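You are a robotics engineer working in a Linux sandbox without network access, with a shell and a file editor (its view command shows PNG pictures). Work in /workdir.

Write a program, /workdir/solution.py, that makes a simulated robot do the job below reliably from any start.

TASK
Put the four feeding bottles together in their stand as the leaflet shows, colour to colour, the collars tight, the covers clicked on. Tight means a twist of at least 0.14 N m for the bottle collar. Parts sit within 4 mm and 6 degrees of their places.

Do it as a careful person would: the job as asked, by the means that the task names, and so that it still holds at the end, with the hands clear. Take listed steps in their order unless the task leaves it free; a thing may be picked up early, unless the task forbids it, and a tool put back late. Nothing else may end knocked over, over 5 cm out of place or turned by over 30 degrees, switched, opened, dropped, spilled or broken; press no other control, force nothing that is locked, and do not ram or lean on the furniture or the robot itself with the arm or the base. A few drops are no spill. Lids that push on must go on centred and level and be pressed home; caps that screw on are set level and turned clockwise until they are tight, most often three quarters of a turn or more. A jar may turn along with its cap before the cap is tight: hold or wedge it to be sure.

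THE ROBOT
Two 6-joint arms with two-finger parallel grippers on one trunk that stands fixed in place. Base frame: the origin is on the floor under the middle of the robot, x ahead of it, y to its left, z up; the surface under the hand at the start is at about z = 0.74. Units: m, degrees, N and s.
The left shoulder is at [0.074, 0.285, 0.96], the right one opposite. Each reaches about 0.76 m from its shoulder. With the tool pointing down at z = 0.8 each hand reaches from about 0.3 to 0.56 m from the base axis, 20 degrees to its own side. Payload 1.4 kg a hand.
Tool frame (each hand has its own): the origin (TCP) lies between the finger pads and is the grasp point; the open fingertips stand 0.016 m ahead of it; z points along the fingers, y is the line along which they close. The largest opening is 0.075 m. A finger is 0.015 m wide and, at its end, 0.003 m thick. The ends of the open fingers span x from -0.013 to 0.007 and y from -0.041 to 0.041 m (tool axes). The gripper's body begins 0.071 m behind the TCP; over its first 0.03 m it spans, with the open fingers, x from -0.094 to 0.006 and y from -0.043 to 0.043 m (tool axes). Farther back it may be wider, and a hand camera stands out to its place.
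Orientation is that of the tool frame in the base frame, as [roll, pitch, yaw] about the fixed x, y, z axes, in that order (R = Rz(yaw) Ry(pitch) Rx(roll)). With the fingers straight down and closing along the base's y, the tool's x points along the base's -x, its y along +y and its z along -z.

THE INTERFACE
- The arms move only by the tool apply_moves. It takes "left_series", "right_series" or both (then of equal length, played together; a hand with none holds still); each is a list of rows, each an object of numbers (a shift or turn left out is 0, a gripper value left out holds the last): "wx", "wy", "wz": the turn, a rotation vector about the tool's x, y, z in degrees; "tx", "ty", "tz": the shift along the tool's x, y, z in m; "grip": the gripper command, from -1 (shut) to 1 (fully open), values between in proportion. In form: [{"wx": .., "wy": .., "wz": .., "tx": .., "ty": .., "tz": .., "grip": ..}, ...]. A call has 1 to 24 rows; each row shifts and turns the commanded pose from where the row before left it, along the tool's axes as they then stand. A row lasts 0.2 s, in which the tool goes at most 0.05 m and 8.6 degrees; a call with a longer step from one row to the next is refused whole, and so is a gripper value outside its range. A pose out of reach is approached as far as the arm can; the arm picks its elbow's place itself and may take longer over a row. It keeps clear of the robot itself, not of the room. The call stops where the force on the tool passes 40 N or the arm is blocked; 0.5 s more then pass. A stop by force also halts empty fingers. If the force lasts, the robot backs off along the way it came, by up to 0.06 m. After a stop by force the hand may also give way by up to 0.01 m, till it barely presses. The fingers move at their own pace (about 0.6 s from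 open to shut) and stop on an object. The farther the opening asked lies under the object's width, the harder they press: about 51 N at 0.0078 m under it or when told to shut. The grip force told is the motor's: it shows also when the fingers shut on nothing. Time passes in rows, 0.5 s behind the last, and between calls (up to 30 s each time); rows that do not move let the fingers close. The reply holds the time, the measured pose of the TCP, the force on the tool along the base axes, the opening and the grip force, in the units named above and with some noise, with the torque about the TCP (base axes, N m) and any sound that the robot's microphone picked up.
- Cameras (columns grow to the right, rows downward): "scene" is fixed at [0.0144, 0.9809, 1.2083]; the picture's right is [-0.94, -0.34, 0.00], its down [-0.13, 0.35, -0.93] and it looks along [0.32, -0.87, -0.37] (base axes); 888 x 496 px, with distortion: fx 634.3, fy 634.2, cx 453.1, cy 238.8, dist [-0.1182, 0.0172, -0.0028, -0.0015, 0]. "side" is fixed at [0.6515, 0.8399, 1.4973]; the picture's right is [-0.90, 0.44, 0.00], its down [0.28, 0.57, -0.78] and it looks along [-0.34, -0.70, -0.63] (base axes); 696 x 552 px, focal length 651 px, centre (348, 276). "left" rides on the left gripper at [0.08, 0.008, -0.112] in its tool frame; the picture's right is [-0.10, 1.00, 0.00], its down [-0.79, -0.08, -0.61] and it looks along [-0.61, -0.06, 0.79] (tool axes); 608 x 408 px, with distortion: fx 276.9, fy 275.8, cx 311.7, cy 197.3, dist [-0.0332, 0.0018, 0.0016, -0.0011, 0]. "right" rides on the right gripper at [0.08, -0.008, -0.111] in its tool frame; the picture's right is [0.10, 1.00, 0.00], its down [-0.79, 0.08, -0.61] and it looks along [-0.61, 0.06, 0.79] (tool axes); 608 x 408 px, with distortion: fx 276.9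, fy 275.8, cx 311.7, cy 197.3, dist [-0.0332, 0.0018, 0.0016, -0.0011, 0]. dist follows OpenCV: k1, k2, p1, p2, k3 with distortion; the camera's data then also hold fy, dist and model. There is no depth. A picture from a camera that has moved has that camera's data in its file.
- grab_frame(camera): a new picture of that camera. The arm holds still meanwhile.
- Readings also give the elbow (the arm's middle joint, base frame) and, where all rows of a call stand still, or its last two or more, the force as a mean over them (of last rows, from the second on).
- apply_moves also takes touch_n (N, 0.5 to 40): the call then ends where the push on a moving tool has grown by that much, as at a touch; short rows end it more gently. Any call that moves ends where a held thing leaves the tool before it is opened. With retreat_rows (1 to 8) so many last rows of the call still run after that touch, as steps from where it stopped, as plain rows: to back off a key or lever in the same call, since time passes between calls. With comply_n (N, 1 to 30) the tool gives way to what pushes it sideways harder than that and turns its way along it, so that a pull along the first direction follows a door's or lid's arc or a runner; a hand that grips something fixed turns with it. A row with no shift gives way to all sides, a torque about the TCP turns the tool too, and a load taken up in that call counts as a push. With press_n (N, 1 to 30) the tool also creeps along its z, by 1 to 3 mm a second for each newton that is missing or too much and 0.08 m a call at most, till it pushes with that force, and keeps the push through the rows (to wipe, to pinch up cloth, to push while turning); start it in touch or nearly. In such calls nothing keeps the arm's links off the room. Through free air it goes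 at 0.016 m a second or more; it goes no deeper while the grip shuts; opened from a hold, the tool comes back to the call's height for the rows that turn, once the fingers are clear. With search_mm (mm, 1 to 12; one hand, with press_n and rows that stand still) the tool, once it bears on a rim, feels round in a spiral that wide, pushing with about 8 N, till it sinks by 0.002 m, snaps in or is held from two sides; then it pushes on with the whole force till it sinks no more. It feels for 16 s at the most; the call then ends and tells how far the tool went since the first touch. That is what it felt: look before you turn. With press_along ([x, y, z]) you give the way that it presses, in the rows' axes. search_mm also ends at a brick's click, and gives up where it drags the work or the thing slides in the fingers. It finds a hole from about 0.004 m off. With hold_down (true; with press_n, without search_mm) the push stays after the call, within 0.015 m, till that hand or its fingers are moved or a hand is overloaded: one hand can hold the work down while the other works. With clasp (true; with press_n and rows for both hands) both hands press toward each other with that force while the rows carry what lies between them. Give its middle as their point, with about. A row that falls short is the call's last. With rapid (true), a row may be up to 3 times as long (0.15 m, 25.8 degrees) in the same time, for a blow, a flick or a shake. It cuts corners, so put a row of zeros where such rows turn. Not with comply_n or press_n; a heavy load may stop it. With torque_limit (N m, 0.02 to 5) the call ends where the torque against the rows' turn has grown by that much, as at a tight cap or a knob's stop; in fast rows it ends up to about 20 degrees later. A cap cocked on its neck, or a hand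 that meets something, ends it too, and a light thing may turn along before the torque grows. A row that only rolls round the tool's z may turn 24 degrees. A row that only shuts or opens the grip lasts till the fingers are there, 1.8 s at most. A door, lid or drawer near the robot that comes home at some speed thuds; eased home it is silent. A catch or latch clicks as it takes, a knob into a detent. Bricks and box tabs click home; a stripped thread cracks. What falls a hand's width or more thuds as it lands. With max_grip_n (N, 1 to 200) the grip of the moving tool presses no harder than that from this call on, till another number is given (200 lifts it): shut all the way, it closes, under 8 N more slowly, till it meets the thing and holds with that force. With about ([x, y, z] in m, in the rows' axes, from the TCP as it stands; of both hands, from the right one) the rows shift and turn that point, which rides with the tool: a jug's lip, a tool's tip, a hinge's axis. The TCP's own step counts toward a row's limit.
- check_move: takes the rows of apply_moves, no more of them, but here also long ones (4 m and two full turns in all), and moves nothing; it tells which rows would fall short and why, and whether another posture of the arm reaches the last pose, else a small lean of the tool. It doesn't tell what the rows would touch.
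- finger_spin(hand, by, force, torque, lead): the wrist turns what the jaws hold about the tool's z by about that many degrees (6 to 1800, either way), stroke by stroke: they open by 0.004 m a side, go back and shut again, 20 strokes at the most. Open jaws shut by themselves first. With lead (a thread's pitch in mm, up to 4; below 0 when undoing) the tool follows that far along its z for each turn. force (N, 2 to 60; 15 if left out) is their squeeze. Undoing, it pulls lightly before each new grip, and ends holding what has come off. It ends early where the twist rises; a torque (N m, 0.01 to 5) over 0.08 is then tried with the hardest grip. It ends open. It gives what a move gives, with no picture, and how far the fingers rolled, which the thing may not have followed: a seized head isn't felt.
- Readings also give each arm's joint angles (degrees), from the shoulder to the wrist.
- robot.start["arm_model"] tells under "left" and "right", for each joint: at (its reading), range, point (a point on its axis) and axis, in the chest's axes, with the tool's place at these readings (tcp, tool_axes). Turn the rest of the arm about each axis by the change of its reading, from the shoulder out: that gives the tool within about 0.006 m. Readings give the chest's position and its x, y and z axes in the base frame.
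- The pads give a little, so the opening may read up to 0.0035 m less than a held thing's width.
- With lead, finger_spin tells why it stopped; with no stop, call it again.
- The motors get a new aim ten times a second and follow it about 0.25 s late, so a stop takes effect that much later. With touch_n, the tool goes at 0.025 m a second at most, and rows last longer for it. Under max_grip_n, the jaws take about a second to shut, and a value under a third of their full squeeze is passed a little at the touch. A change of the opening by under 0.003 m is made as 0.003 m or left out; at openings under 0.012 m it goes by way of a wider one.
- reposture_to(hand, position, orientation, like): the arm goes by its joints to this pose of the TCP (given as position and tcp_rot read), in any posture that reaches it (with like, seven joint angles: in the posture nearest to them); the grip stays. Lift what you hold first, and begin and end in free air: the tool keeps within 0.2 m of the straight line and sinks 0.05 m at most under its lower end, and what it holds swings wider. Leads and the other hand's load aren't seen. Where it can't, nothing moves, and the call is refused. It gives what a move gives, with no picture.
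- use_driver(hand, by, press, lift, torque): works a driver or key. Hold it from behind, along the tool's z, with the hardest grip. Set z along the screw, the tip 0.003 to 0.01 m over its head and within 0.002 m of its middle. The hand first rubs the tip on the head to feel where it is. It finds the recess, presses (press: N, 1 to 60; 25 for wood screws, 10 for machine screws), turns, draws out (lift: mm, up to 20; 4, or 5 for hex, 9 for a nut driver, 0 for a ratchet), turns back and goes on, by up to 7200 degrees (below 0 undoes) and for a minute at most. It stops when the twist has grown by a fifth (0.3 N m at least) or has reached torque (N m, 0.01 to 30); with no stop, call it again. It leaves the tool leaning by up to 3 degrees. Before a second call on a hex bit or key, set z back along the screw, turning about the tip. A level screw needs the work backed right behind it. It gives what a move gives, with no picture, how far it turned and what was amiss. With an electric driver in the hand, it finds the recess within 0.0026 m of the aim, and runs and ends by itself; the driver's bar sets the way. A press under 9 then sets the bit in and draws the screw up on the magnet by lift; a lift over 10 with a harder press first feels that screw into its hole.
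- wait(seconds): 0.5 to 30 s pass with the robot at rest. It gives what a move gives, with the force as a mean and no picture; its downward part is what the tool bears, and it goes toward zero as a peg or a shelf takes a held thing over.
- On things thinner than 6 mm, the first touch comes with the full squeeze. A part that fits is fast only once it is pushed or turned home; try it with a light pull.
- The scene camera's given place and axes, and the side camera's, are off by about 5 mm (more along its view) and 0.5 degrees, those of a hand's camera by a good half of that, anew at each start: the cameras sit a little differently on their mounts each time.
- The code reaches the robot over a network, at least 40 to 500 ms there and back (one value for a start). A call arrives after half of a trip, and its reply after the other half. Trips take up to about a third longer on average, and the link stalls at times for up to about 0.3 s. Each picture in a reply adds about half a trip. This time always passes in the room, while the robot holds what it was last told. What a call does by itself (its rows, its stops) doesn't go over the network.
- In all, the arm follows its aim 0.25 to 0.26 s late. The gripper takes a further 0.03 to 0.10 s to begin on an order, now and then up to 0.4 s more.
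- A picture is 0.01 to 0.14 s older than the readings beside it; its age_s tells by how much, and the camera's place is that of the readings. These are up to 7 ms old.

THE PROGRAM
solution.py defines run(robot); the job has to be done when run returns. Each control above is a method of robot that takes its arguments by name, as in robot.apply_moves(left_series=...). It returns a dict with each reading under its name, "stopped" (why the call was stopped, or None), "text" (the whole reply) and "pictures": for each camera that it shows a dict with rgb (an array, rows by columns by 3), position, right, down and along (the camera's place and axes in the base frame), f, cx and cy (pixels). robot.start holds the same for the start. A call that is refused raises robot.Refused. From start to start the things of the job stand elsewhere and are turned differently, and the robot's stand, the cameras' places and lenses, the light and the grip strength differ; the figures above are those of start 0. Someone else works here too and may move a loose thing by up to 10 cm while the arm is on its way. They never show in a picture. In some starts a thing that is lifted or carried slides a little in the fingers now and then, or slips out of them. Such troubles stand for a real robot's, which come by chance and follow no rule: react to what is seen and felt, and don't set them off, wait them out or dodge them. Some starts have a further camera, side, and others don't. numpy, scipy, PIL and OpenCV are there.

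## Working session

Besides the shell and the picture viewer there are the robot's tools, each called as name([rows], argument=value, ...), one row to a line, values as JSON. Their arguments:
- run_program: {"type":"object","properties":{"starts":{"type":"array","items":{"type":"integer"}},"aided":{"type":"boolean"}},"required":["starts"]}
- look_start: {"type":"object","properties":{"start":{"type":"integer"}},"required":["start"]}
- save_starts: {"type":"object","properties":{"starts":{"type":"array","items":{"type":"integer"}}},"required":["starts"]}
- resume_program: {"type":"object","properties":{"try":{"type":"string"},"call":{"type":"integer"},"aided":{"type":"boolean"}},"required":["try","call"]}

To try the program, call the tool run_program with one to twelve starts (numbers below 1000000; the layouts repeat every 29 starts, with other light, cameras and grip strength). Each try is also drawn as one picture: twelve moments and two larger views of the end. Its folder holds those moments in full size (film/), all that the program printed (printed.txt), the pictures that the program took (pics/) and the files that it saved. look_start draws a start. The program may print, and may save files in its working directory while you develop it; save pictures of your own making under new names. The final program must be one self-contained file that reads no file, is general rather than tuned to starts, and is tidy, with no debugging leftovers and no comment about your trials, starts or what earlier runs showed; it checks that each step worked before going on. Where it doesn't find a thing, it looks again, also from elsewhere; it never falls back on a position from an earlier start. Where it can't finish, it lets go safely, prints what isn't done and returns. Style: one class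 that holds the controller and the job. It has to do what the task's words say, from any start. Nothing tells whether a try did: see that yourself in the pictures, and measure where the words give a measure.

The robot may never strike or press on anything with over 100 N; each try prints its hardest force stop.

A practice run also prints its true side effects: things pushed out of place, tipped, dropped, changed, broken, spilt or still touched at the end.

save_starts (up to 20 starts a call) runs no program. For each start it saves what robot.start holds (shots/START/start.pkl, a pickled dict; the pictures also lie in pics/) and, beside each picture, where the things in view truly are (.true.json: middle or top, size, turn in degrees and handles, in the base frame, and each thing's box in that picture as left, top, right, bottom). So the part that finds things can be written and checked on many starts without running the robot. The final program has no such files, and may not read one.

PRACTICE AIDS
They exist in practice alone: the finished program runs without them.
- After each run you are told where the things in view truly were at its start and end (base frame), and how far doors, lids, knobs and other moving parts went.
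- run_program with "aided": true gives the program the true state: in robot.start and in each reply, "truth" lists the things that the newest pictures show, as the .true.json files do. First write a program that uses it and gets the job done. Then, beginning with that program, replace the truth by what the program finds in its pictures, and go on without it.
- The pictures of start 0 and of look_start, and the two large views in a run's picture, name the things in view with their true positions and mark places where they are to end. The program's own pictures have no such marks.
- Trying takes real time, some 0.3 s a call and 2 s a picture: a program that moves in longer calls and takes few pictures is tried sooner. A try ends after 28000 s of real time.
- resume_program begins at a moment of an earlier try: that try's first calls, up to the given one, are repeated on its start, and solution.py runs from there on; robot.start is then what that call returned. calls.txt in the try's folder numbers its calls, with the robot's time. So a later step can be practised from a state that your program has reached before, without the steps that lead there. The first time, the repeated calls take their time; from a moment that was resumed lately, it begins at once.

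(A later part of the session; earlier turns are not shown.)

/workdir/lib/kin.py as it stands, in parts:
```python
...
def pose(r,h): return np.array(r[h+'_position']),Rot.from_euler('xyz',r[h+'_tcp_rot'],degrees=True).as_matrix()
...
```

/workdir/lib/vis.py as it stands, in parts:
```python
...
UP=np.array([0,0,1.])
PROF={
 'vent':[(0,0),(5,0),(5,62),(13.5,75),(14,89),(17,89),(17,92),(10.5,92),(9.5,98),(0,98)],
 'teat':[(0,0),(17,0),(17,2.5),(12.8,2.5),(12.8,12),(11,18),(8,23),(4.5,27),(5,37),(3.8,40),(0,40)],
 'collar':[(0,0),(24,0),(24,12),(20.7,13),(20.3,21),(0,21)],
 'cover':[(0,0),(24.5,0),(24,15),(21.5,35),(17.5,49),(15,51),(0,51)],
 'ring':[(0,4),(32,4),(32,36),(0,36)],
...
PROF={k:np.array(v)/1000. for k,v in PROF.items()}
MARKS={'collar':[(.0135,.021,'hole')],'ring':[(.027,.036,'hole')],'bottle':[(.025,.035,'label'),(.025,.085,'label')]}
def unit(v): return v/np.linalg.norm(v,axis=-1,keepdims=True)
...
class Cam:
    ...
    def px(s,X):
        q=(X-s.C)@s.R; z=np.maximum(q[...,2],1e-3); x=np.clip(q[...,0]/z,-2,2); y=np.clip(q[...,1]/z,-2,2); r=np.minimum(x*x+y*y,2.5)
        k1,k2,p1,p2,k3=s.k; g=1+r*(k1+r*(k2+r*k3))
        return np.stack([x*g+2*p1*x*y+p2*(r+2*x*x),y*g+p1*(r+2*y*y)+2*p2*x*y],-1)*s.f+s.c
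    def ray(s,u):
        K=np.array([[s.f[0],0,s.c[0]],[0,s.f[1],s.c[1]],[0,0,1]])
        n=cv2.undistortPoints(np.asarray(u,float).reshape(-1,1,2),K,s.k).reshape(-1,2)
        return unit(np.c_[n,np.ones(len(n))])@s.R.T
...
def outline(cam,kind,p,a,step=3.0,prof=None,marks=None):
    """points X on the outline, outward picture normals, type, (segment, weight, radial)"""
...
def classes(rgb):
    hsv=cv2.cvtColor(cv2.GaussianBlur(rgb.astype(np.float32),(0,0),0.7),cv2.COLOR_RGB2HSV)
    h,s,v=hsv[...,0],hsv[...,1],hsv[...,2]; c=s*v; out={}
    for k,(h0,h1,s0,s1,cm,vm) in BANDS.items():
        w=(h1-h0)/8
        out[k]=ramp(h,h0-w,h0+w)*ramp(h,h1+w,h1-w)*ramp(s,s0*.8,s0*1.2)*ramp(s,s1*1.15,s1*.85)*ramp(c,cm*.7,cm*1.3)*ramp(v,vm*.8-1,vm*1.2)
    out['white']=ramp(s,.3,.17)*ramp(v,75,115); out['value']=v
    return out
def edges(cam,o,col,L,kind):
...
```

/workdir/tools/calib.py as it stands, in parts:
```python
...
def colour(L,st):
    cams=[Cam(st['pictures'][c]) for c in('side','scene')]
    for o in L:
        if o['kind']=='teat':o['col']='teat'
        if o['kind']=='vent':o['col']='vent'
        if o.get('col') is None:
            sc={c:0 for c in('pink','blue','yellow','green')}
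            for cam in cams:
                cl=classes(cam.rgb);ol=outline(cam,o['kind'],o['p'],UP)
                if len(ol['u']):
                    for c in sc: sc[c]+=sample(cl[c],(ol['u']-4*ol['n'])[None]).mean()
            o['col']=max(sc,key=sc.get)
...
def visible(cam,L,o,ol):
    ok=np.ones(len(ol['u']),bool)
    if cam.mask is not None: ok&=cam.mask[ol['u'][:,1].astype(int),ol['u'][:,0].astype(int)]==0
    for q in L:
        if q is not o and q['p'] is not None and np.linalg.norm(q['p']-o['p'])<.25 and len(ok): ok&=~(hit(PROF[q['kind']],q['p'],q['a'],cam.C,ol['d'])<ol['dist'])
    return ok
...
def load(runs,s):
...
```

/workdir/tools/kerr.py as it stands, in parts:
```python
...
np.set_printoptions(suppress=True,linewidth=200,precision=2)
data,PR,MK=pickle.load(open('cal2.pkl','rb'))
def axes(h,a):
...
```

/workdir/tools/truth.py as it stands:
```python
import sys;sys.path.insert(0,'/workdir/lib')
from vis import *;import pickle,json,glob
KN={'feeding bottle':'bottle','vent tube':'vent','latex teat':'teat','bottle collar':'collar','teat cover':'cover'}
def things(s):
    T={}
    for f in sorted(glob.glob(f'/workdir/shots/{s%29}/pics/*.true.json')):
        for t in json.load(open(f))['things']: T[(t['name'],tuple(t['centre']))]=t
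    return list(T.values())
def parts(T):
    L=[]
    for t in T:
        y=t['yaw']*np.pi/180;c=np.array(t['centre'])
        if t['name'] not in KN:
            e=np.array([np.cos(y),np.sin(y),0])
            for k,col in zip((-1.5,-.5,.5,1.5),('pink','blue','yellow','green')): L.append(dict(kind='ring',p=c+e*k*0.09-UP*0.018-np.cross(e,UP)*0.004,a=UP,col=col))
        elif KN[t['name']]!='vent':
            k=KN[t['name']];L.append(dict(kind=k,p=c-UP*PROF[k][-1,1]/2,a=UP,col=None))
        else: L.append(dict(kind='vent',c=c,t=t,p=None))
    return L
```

View /workdir/v/a.png

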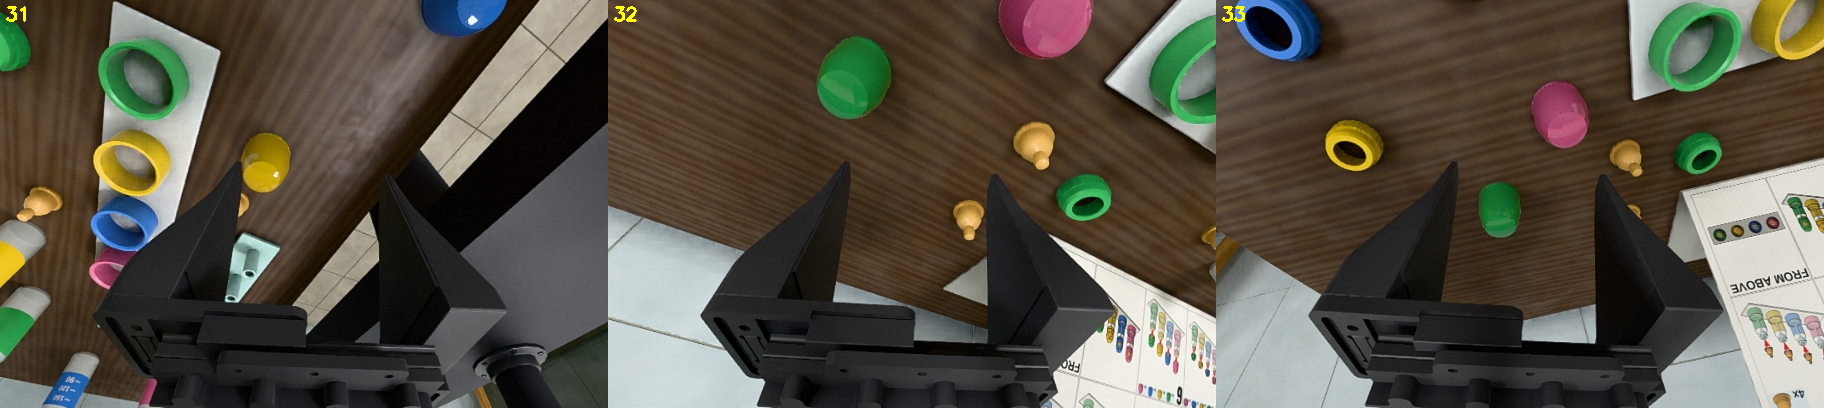

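```bash
cd /workdir; cat > tools/geo.py <<'E'
from calib import *
from scipy.optimize import least_squares
np.set_printoptions(suppress=True,linewidth=200,precision=4)
st=pickle.load(open('shots/0/start.pkl','rb'));sc=Cam(st['pictures']['scene']);sd=Cam(st['pictures']['side'])
data,PR,MK=pickle.load(open('cal2.pkl','rb'));PROF.update(PR);MARKS.update(MK);L,cams=data[0]
import calib
for c in(sc,sd):
    c.mask=None
    for rng in(6,4,3,2):
        M=[]
        for k,o in enumerate(L):
            ol=outline(c,o['kind'],o['p'],o['a'])
            if len(ol['u'])<8: continue
            s,ok,w,pol=edges(c,ol,o['col'],rng,o['kind']);ok&=visible(c,L,o,ol);M.append((ol['X'][ok],ol['g'][ok],s[ok]))
        X,g,s=[np.concatenate(z) for z in zip(*M)];J=np.c_[-g,-np.cross(X-c.C,g)];x=np.zeros(6)
        for it in range(4): w=1/(1+((s-J@x)/(rng/3))**2);x=np.linalg.solve(J.T@(J*w[:,None]),J.T@(w*s))
        c.C=c.C+x[:3];c.R=Rot.from_rotvec(x[3:]).as_matrix()@c.R
def onz(c,u,z): d=c.ray([u])[0];return c.C+d*(z-c.C[2])/d[2]
def tri(*a):
    A=0;b=0
    for c,u in a: d=c.ray([u])[0];Q=np.eye(3)-np.outer(d,d);A=A+Q;b=b+Q@c.C
    X=np.linalg.solve(A,b);return X,[round(float(np.linalg.norm(c.px(X)-u)),1) for c,u in a]
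bl,br=onz(sc,(270.9,277.1),.742),onz(sc,(379.4,203.4),.742);print('leaf',bl,br,np.linalg.norm(bl-br),onz(sc,(186.3,262.9),.742),onz(sd,(143,417),.742),onz(sd,(97,258),.742))
n=np.cross(UP,unit(br-bl));r=least_squares(lambda x:np.r_[sc.px(bl+x[0]*n+x[1]*UP)-(179.4,123.7),sc.px(br+x[0]*n+x[1]*UP)-(312.9,85.7)],[.1,.2]);print(r.x,r.fun,n)
print('plate',tri((sc,(508,345.7)),(sd,(513,381))),tri((sc,(504,396)),(sd,(538,405))),tri((sc,(750,385)),(sd,(680,324))))
print('edge',onz(sd,(696,547),.74),onz(sd,(265,128),.74),onz(sd,(430,335),.74))
c=cams[4];print(c.f_)
for c in cams:
    m=(classes(c.rgb)['mint']>.5)&(c.mask==0)
    if m.sum()>6000 and not m[0].any():
        v,u=np.nonzero(cv2.morphologyEx(m.astype(np.uint8),cv2.MORPH_OPEN,np.ones((3,3))));d=c.ray(np.c_[u,v]);P=c.C+d*((.748-c.C[2])/d[:,2])[:,None];print(c.f_,cv2.minAreaRect(np.float32(P[:,:2])))
Z=lambda x,y:(x/2.8,140+y/2.8);Y=lambda x,y:(160+x/3.5,70+y/3.5)
print('posts',tri((sc,Y(1186,686)),(sd,Z(997,418))),tri((sc,Y(1148,742)),(sd,Z(1044,481))),tri((sc,Y(1105,802)),(sd,Z(1094,545))),onz(sd,Z(1147,614),.782))
print('rack',tri((sc,Y(1257,748)),(sd,Z(1018,428))),onz(sd,Z(943,455),.748),onz(sd,Z(1120,700),.748))
# fingers
d0=pickle.load(open('runs/005_start0/d/012.pkl','rb'));c0=Cam(d0['pic']);P,R=pose(d0['r'],'left');c0.C=R.T@(c0.C-P);c0.R=R.T@c0.R
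c0.C=c0.C+c0.R@np.array([1.33,1.89,5.69])/1000
import copy
for sg,a,b in((-1,(232,165),(306,158.5)),(-1,(100,301),(222,299)),(-1,(112,281),(228,275)),(-1,(207,196),(292,187)),(1,(385,152),(308,158)),(1,(495,243),(378,255)),(1,(538,308),(392,318)),(1,(411,183),(320,188)),(-1,(174,277),(294,271))):
    c1=copy.copy(c0);c1.C=c0.C+[0,sg*.0375,0];X,e=tri((c0,a),(c1,b));print(sg,X-[0,sg*.0375,0],e)
for u in((239,185),(239,230),(238,280),(237,335),(383,175),(392,240),(399,293)):
    d=c0.ray([u])[0];y=.0375*np.sign(u[0]-300);print(u,c0.C+d*(y-c0.C[1])/d[1])
E
python3 tools/geo.py
```

```text
leaf [0.6541 0.173  0.742 ] [ 0.6505 -0.2438  0.742 ] 0.41683332148819074 [0.8405 0.1759 0.742 ] [0.654  0.1687 0.742 ] [ 0.651  -0.2502  0.742 ]
[0.1516 0.26  ] [-0.0348 -0.2798  0.0482  0.3684] [ 1.     -0.0085  0.    ]
plate (array([0.1764, 0.3905, 0.8223]), [6.8, 5.6]) (array([0.1621, 0.4327, 0.7947]), [1.9, 1.5]) (array([-0.0779,  0.4343,  0.8568]), [2.8, 1.9])
edge [0.0897 0.6593 0.74  ] [ 0.1727 -0.6301  0.74  ] [0.1886 0.2021 0.74  ]
runs/004_start0/d/004.pkl
runs/004_start0/d/005.pkl ((0.27113816142082214, 0.17144402861595154), (0.05604587122797966, 0.24900324642658234), 0.8776295781135559)
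runs/004_start0/d/016.pkl ((0.27089667320251465, 0.168581023812294), (0.05850287154316902, 0.23590727150440216), 0.20483183860778809)
runs/004_start0/d/023.pkl ((0.2698473334312439, 0.1871684193611145), (0.05770574510097504, 0.2468918114900589), 0.10523448139429092)
runs/004_start0/d/025.pkl ((0.269478440284729, 0.1923530101776123), (0.057108279317617416, 0.257478803396225), 0.09117214381694794)
runs/004_start0/d/036.pkl ((0.27002406120300293, 0.20005886256694794), (0.0590798519551754, 0.27695232629776), 0.21768753230571747)
runs/004_start0/d/037.pkl ((0.27094998955726624, 0.19609886407852173), (0.2663697302341461, 0.05670260265469551), 89.2346420288086)
runs/004_start0/d/039.pkl ((0.2697567045688629, 0.19714877009391785), (0.05701185017824173, 0.26974162459373474), 0.43393394351005554)
posts (array([0.2702, 0.0898, 0.7844]), [0.4, 0.3]) (array([0.2698, 0.1508, 0.7834]), [0.7, 0.7]) (array([0.2696, 0.2107, 0.7837]), [0.6, 0.5]) [0.2693 0.269  0.782 ]
rack (array([0.2419, 0.0635, 0.7452]), [0.1, 0.1]) [0.2972 0.0695 0.748 ] [0.2959 0.2903 0.748 ]
-1 [ 0.0079 -0.0005  0.0116] [0.0, 0.0]
-1 [ 0.0085 -0.0232 -0.0641] [1.9, 1.9]
-1 [ 0.0093 -0.0229 -0.0571] [0.2, 0.2]
-1 [ 0.0079 -0.0061 -0.0127] [1.1, 1.1]
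1 [0.0084 0.0006 0.0107] [0.2, 0.2]
1 [ 0.0053  0.0234 -0.049 ] [1.9, 1.9]
1 [ 0.0057  0.023  -0.0712] [0.2, 0.2]
1 [ 0.0079  0.0058 -0.015 ] [1.1, 1.0]
-1 [ 0.0086 -0.003  -0.0564] [0.5, 0.5]
(239, 185) [-0.0044 -0.0375  0.0113]
(239, 230) [-0.0195 -0.0375 -0.0074]
(238, 280) [-0.0335 -0.0375 -0.0275]
(237, 335) [-0.0475 -0.0375 -0.0476]
(383, 175) [-0.004   0.0375  0.0091]
(392, 240) [-0.0235  0.0375 -0.0175]
(399, 293) [-0.0379  0.0375 -0.0367]
```

```bash
cd /workdir; ls; ls lib tools runs; cat lib/kin.py lib/mot.py
```

```text
cal1.pkl
cal2.pkl
lib
pics
runs
shots
solution.py
start0
tools
v
lib:
__pycache__
kin.py
mot.py
vis.py

runs:
003_start0
004_start0
004_start3
004_start8
005_start0

tools:
bundle.py
calib.py
dm.py
geo.py
kerr.py
kerr2.py
kerr3.py
mont.py
truth.py
up.py
import numpy as np
from scipy.spatial.transform import Rotation as Rot
D=np.pi/180
SIGN={'left':-1,'right':1}
L1,L2,L3,BEND=0.264,0.2522,0.0741,13.76*D
WR=np.array([0.0443,0,0.166])
def rx(a): c,s=np.cos(a),np.sin(a); return np.array([[1,0,0],[0,c,-s],[0,s,c]])
def ry(a): c,s=np.cos(a),np.sin(a); return np.array([[c,0,s],[0,1,0],[-s,0,c]])
def rz(a): c,s=np.cos(a),np.sin(a); return np.array([[c,-s,0],[s,c,0],[0,0,1]])
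def base(h): return np.array([0.06,-0.3*SIGN[h],0.96])
def canon(h,q):
    s=SIGN[h]; return np.array([s*q[0],q[1],q[3],q[4],s*(q[5]-90),s*q[6]])*D
def fk(h,a):
    p=a[1]+a[2]+a[3]; e=a[1]+a[2]-BEND
    Z=rz(a[0]); R=Z@ry(p)@rx(a[4])@rz(a[5])
    w=base(h)+Z@np.array([0.02+L1*np.sin(a[1])+L2*np.sin(e)+L3*np.sin(p),0,L1*np.cos(a[1])+L2*np.cos(e)+L3*np.cos(p)])
    return w+R@WR,R
LO=np.array([-148,-88,2,-88,-88,-118])*D; HI=np.array([148,118,175,88,88,118])*D
def ik(h,P,R):
    w=P-R@WR-base(h); a0=np.arctan2(w[1],w[0]); M=rz(-a0)@R
    a4=-np.arcsin(np.clip(M[1,2],-1,1)); p=np.arctan2(M[0,2],M[2,2])%(2*np.pi); a5=np.arctan2(M[1,0],M[1,1])
    u=np.hypot(w[0],w[1])-0.02-L3*np.sin(p); v=w[2]-L3*np.cos(p)
    d=np.hypot(u,v); c=(d*d-L1*L1-L2*L2)/(2*L1*L2)
    if abs(c)>1: return None
    b=np.arccos(c); a1=np.arctan2(u,v)-np.arctan2(L2*np.sin(b),L1+L2*np.cos(b)); a2=b+BEND
    a=np.array([a0,a1,a2,p-a1-a2,a4,a5])
    return a if (a>LO).all() and (a<HI).all() else None
def pose(r,h): return np.array(r[h+'_position']),Rot.from_euler('xyz',r[h+'_tcp_rot'],degrees=True).as_matrix()
def tool(az,tilt,roll=0): return rz(az*D)@ry(np.pi-tilt*D)@rz(roll*D)
import numpy as np,pickle,os
from kin import *
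class M:
    def __init__(s,robot): s.robot=robot; s.r=robot.start; s.n=0; s.log=[]
    def call(s,name,**k):
        r=getattr(s.robot,name)(**k)
        if 'time_s' in r: s.r=r
        if r.get('stopped'): print('STOP',name,r['stopped'])
        return r
    def pose(s,h): return pose(s.r,h)
    def rows(s,h,poses,grip=None):
        P,R=s.pose(h); out=[]
        for p,r in poses:
            t=R.T@(p-P); w=Rot.from_matrix(R.T@r).as_rotvec(degrees=True)
            row=dict(zip(('tx','ty','tz','wx','wy','wz'),map(float,[*t,*w])))
            if grip is not None: row['grip']=grip
            out.append(row); P,R=p,r
        return out
    def line(s,h,P1,R1=None,step=0.04,astep=8,grip=None,**k):
        P,R=s.pose(h); P1=np.array(P1,float)
        if R1 is None: R1=R
        w=Rot.from_matrix(R.T@R1).as_rotvec()
        n=int(max(1,np.ceil(np.linalg.norm(P1-P)/step),np.ceil(np.linalg.norm(w)/D/astep)))
        rows=s.rows(h,[(P+(P1-P)*i/n,R@Rot.from_rotvec(w*i/n).as_matrix()) for i in range(1,n+1)],grip)
        for i in range(0,n,24):
            r=s.call('apply_moves',**{h+'_series':rows[i:i+24]},**k)
            if r['stopped']: break
        return r
    def joint(s,h,P1,R1,grip=None):
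        a0=canon(h,s.r[h+'_joint angles']); a1=ik(h,np.array(P1,float),R1)
        if a1 is None: print('no ik',h,P1); return None
        n=1
        while True:
            ps=[fk(h,a0+(a1-a0)*i/n) for i in range(1,n+1)]
            rows=s.rows(h,ps,grip)
            if all(np.linalg.norm([r['tx'],r['ty'],r['tz']])<0.045 and np.linalg.norm([r['wx'],r['wy'],r['wz']])<8.3 for r in rows): break
            n+=1
        for i in range(0,n,24): r=s.call('apply_moves',**{h+'_series':rows[i:i+24]})
        return r
    def grip(s,h,g,**k): return s.call('apply_moves',**{h+'_series':[{'grip':g}]},**k)
    def snap(s,cam,tag=''):
        r=s.robot.grab_frame(camera=cam); p=r['pictures'][cam]
        d=dict(cam=cam,tag=tag,pic=p,r={k:v for k,v in s.r.items() if k not in('pictures','text','truth')},truth=r.get('truth'))
        os.makedirs('d',exist_ok=True); pickle.dump(d,open('d/%03d.pkl'%s.n,'wb')); s.n+=1
        return d
```

```bash
cd /workdir; cat lib/vis.py; cat tools/truth.py; cat solution.py
```

```text
import numpy as np, cv2
from scipy.spatial.transform import Rotation as Rot
UP=np.array([0,0,1.])
PROF={
 'vent':[(0,0),(5,0),(5,62),(13.5,75),(14,89),(17,89),(17,92),(10.5,92),(9.5,98),(0,98)],
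 'teat':[(0,0),(17,0),(17,2.5),(12.8,2.5),(12.8,12),(11,18),(8,23),(4.5,27),(5,37),(3.8,40),(0,40)],
 'collar':[(0,0),(24,0),(24,12),(20.7,13),(20.3,21),(0,21)],
 'cover':[(0,0),(24.5,0),(24,15),(21.5,35),(17.5,49),(15,51),(0,51)],
 'ring':[(0,4),(32,4),(32,36),(0,36)],
 'bottle':[(0,0),(23,0),(25,3),(25,95),(18,110),(19,112),(19,121),(17.5,124),(0,124)],
}
PROF={k:np.array(v)/1000. for k,v in PROF.items()}
MARKS={'collar':[(.0135,.021,'hole')],'ring':[(.027,.036,'hole')],'bottle':[(.025,.035,'label'),(.025,.085,'label')]}
def unit(v): return v/np.linalg.norm(v,axis=-1,keepdims=True)
def frame(a):
    x=unit(np.cross([0,1,0] if abs(a[1])<0.9 else [1,0,0],a)); return np.stack([x,np.cross(a,x),a],1)
class Cam:
    def __init__(s,pic):
        s.C=np.array(pic['position'],float); s.R=Rot.from_matrix(np.stack([pic['right'],pic['down'],pic['along']],1)).as_matrix()
        s.f=np.array([pic['f'],pic.get('fy',pic['f'])]); s.c=np.array([pic['cx'],pic['cy']])-0.5; s.k=np.array(pic.get('dist',[0]*5),float)
        s.rgb=np.asarray(pic['rgb']); s.h,s.w=s.rgb.shape[:2]
    def px(s,X):
        q=(X-s.C)@s.R; z=np.maximum(q[...,2],1e-3); x=np.clip(q[...,0]/z,-2,2); y=np.clip(q[...,1]/z,-2,2); r=np.minimum(x*x+y*y,2.5)
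        k1,k2,p1,p2,k3=s.k; g=1+r*(k1+r*(k2+r*k3))
        return np.stack([x*g+2*p1*x*y+p2*(r+2*x*x),y*g+p1*(r+2*y*y)+2*p2*x*y],-1)*s.f+s.c
    def ray(s,u):
        K=np.array([[s.f[0],0,s.c[0]],[0,s.f[1],s.c[1]],[0,0,1]])
        n=cv2.undistortPoints(np.asarray(u,float).reshape(-1,1,2),K,s.k).reshape(-1,2)
        return unit(np.c_[n,np.ones(len(n))])@s.R.T
    def jac(s,X):
        u=s.px(X); return np.stack([(s.px(X+1e-5*e)-u)/1e-5 for e in np.eye(3)],-1)
def hit(prof,p,a,C,d):
    """distance along the rays d from C to the turned shape"""
    o=C-p; oh=o@a; dh=(d@a)[:,None]; dh=np.where(np.abs(dh)<1e-9,1e-9,dh); orad=o-oh*a; drad=d-dh*a
    A=(drad*drad).sum(1)[:,None]; B=(drad@orad)[:,None]; Cc=orad@orad
    r0,h0=prof[:-1].T; r1,h1=prof[1:].T; h1=np.where(np.abs(h1-h0)<1e-6,h0+1e-6,h1); k=(r1-r0)/(h1-h0)
    ta=(h0-oh)/dh; tb=(h1-oh)/dh
    # parametrise by w in 0..1 along each segment
    dt=tb-ta; qa=A*dt*dt-(r1-r0)**2; qb=A*ta*dt+B*dt-r0*(r1-r0); qc=A*ta*ta+2*B*ta+Cc-r0*r0
    disc=qb*qb-qa*qc; sq=np.sqrt(np.maximum(disc,0)); qa=np.where(np.abs(qa)<1e-18,1e-18,qa)
    best=np.full(len(d),np.inf)
    for sg in(-1,1):
        w=(-qb+sg*sq)/qa; t=ta+w*dt
        best=np.minimum(best,np.where((disc>=0)&(w>=0)&(w<=1)&(t>0),t,np.inf).min(1))
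    return best
def outline(cam,kind,p,a,step=3.0,prof=None,marks=None):
    """points X on the outline, outward picture normals, type, (segment, weight, radial)"""
    prof=PROF[kind] if prof is None else prof; marks=MARKS.get(kind,[]) if marks is None else marks
    F=frame(a); c=(cam.C-p)@F; ds=step*np.linalg.norm(c-[0,0,prof[-1,1]/2])/cam.f[0]
    L=[]
    def circle(r,h,i,ty):
        n=max(8,int(2*np.pi*r/ds)); th=(np.arange(n)+0.37*i)*2*np.pi/n
        L.append(np.c_[th,np.full((n,7),[r,h,0,0,i,0,ty])])
    for i in range(1,len(prof)-1):
        circle(*prof[i],i,0)
    rho,phi=np.hypot(c[0],c[1]),np.arctan2(c[1],c[0])
    for i in range(1,len(prof)-2):
        dr,dh=prof[i+1]-prof[i]
        if dh<1e-4: continue
        v=(prof[i,0]*dh-(prof[i,1]-c[2])*dr)/(dh*rho+1e-12)
        if abs(v)<1:
            n=max(1,int(np.hypot(dr,dh)/ds)); w=(np.arange(n)+.5)/n
            for sg in(-1,1): L.append(np.c_[np.full(n,phi+sg*np.arccos(v)),prof[i,0]+w*dr,prof[i,1]+w*dh,np.full((n,3),[dr,dh,i]),w,np.zeros(n)])
    for j,(r,h,ty) in enumerate(marks): circle(r,h,len(prof)+j,1 if ty=='hole' else 2+(h>0.06))
    th,r,h,dr,dh,seg,w,ty=np.concatenate(L).T
    rad=np.c_[np.cos(th),np.sin(th),0*th]@F.T; X=p+r[:,None]*rad+h[:,None]*a
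    T=np.where((dh>0)[:,None],dr[:,None]*rad+dh[:,None]*a,np.cross(a,rad))
    d=unit(X-cam.C); dist=np.linalg.norm(X-cam.C,axis=1); N=unit(np.cross(T,d)); eps=0.15/cam.f[0]
    t1=hit(prof,p,a,cam.C,unit(d+eps*N)); t2=hit(prof,p,a,cam.C,unit(d-eps*N))
    ok=np.where(ty==0,np.isinf(t1)!=np.isinf(t2),np.abs(np.maximum(t1,t2)-dist)<0.002)
    out=np.where((ty==1)[:,None],-rad,np.where((ty==2)[:,None],-a,a))
    N*=np.where(ty==0,np.where(np.isinf(t1),1,-1),np.sign((N*out).sum(1)))[:,None]
    u=cam.px(X); ok&=(u>3).all(1)&(u<[cam.w-4,cam.h-4]).all(1)&(d@cam.R[:,2]>0.3)
    X,N,T,u=X[ok],N[ok],T[ok],u[ok]; J=cam.jac(X); t=np.einsum('nij,nj->ni',J,T); n=unit(np.c_[t[:,1],-t[:,0]]+1e-12)
    n*=np.sign(np.einsum('ni,nij,nj->n',n,J,N))[:,None]
    return dict(X=X,u=u,n=n,g=np.einsum('ni,nij->nj',n,J),ty=ty[ok].astype(int),seg=seg[ok].astype(int),w=w[ok],rad=rad[ok],d=d[ok],dist=dist[ok])
def sample(img,u):
    return cv2.remap(img,u[...,0].astype(np.float32),u[...,1].astype(np.float32),cv2.INTER_LINEAR,borderMode=cv2.BORDER_REPLICATE)
def ramp(x,a,b): return np.clip((x-a)/(b-a),0,1)
BANDS={ # hue from, to; saturation from, to; least chroma; least value
 'pink':(305,350,.22,2,22,0),'blue':(198,235,.52,2,22,0),'yellow':(42,66,.5,2,32,0),'green':(100,156,.36,2,20,0),
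 'teat':(30,42.5,.36,2,48,0),'vent':(186,224,.11,.56,14,65),'mint':(135,186,.07,.38,10,70)}
def classes(rgb):
    hsv=cv2.cvtColor(cv2.GaussianBlur(rgb.astype(np.float32),(0,0),0.7),cv2.COLOR_RGB2HSV)
    h,s,v=hsv[...,0],hsv[...,1],hsv[...,2]; c=s*v; out={}
    for k,(h0,h1,s0,s1,cm,vm) in BANDS.items():
        w=(h1-h0)/8
        out[k]=ramp(h,h0-w,h0+w)*ramp(h,h1+w,h1-w)*ramp(s,s0*.8,s0*1.2)*ramp(s,s1*1.15,s1*.85)*ramp(c,cm*.7,cm*1.3)*ramp(v,vm*.8-1,vm*1.2)
    out['white']=ramp(s,.3,.17)*ramp(v,75,115); out['value']=v
    return out
def edges(cam,o,col,L,kind):
    if not hasattr(cam,'cl'): cam.cl=classes(cam.rgb); cam.img=cam.rgb.astype(np.float32)
    S=np.arange(-L-3,L+3.01,.5); U=o['u'][:,None]+S[:,None]*o['n'][:,None]
    P=sample(cam.cl[col],U); I=sample(cam.img,U); ty=o['ty']
    if kind=='bottle': P=np.where((ty==0)[:,None],np.minimum(1,P+sample(cam.cl['white'],U)),P)
    if (ty==1).any():
        Q=P*I.max(2); Q=np.minimum(1,1.5*(Q/(Q.max(1,keepdims=True)+10))**2); P=np.where((ty==1)[:,None],Q,P)
    n=len(S)-12; sc=sum(P[:,6-k:6-k+n]-P[:,6+k:6+k+n] for k in(2,3,4,5))/4
    i=(sc*(1-.3*(S[6:-6]/L)**2)).argmax(1); r=np.arange(len(i)); score=sc[r,i]; i=i+6
    dl=(I[r,i-4]+I[r,i-5]-I[r,i+4]-I[r,i+5])/2; con=np.linalg.norm(dl,axis=1)+1e-6
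    y=np.einsum('nsc,nc->ns',I,dl/con[:,None]); g=np.zeros_like(y); g[:,2:-2]=y[:,:-4]+y[:,1:-3]-y[:,3:-1]-y[:,4:]
    j=i-3+g[r[:,None],i[:,None]+np.arange(-3,4)].argmax(1); a,b,c=g[r,j-1],g[r,j],g[r,j+1]
    s=S[j]+.25*np.clip((a-c)/np.minimum(a-2*b+c,-1e-6),-1,1)
    ok=(score>.35)&(con>18)&(b>=a)&(b>=c)
    return s,ok,np.clip(con/60,0,1),np.sign(dl.sum(1))
import sys;sys.path.insert(0,'/workdir/lib')
from vis import *;import pickle,json,glob
KN={'feeding bottle':'bottle','vent tube':'vent','latex teat':'teat','bottle collar':'collar','teat cover':'cover'}
def things(s):
    T={}
    for f in sorted(glob.glob(f'/workdir/shots/{s%29}/pics/*.true.json')):
        for t in json.load(open(f))['things']: T[(t['name'],tuple(t['centre']))]=t
    return list(T.values())
def parts(T):
    L=[]
    for t in T:
        y=t['yaw']*np.pi/180;c=np.array(t['centre'])
        if t['name'] not in KN:
            e=np.array([np.cos(y),np.sin(y),0])
            for k,col in zip((-1.5,-.5,.5,1.5),('pink','blue','yellow','green')): L.append(dict(kind='ring',p=c+e*k*0.09-UP*0.018-np.cross(e,UP)*0.004,a=UP,col=col))
        elif KN[t['name']]!='vent':
            k=KN[t['name']];L.append(dict(kind=k,p=c-UP*PROF[k][-1,1]/2,a=UP,col=None))
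        else: L.append(dict(kind='vent',c=c,t=t,p=None))
    return L
import sys;sys.path.insert(0,'/workdir/lib')
from mot import *
def view(m,h,T,az,tilt,dist,tag,off=22):
    # camera looks at T, 'off' degrees from the tool's z
    R=tool(az,tilt); d=R@np.array([-np.sin(off*D),0,np.cos(off*D)])
    P=np.array(T)-dist*d-R@np.array([0.08,0,-0.111])
    if ik(h,P,R) is None: print('no',tag,az,tilt,P); return
    p,r=m.pose(h)
    if p[2]<0.92: m.line(h,[p[0],p[1],0.93])
    m.joint(h,[P[0],P[1],max(P[2],0.93)],R); m.line(h,P,R); m.call('wait',seconds=0.5); m.snap(h,tag)
def run(robot):
    m=M(robot)
    for h in ('left','right'):
        s=SIGN[h]; m.joint(h,[0.2,-0.55*s,1.02],tool(-60*s,10))
    h='right'
    view(m,h,[0.461,-0.371,0.75],0,15,0.165,'collar',25)
    view(m,h,[0.592,-0.362,0.75],-5,45,0.19,'collar',20)
    view(m,h,[0.522,-0.462,0.765],-40,45,0.19,'cover',15)
    view(m,h,[0.429,-0.444,0.76],-60,35,0.18,'teat',20)
    view(m,h,[0.261,-0.043,0.76],60,25,0.17,'teat',20)
    view(m,h,[0.315,0.022,0.751],60,10,0.16,'vent',25)
    view(m,h,[0.49,-0.12,0.76],20,30,0.2,'ring',20)
    for y in(-0.15,-0.05):
        view(m,h,[0.78,y,0.86],20,50,0.22,'leaf',12)
    m.joint(h,[0.2,-0.55,1.02],tool(-60,10))
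    h='left'
    view(m,h,[0.35,0.144,0.751],-20,5,0.16,'vent',25)
    view(m,h,[0.578,0.316,0.82],0,60,0.18,'bottle',10)
    view(m,h,[0.578,0.316,0.85],0,45,0.17,'bottle',15)
    view(m,h,[0.377,0.393,0.86],10,5,0.17,'bottle',25)
    for y in(0.2,0.1):
        view(m,h,[0.78,y,0.88],-15,55,0.22,'leaf',12)
    for g in(1,0.3,-0.3,-1):
        m.grip(h,g);m.snap(h,'grip')
    m.snap('scene');m.snap('side')
```

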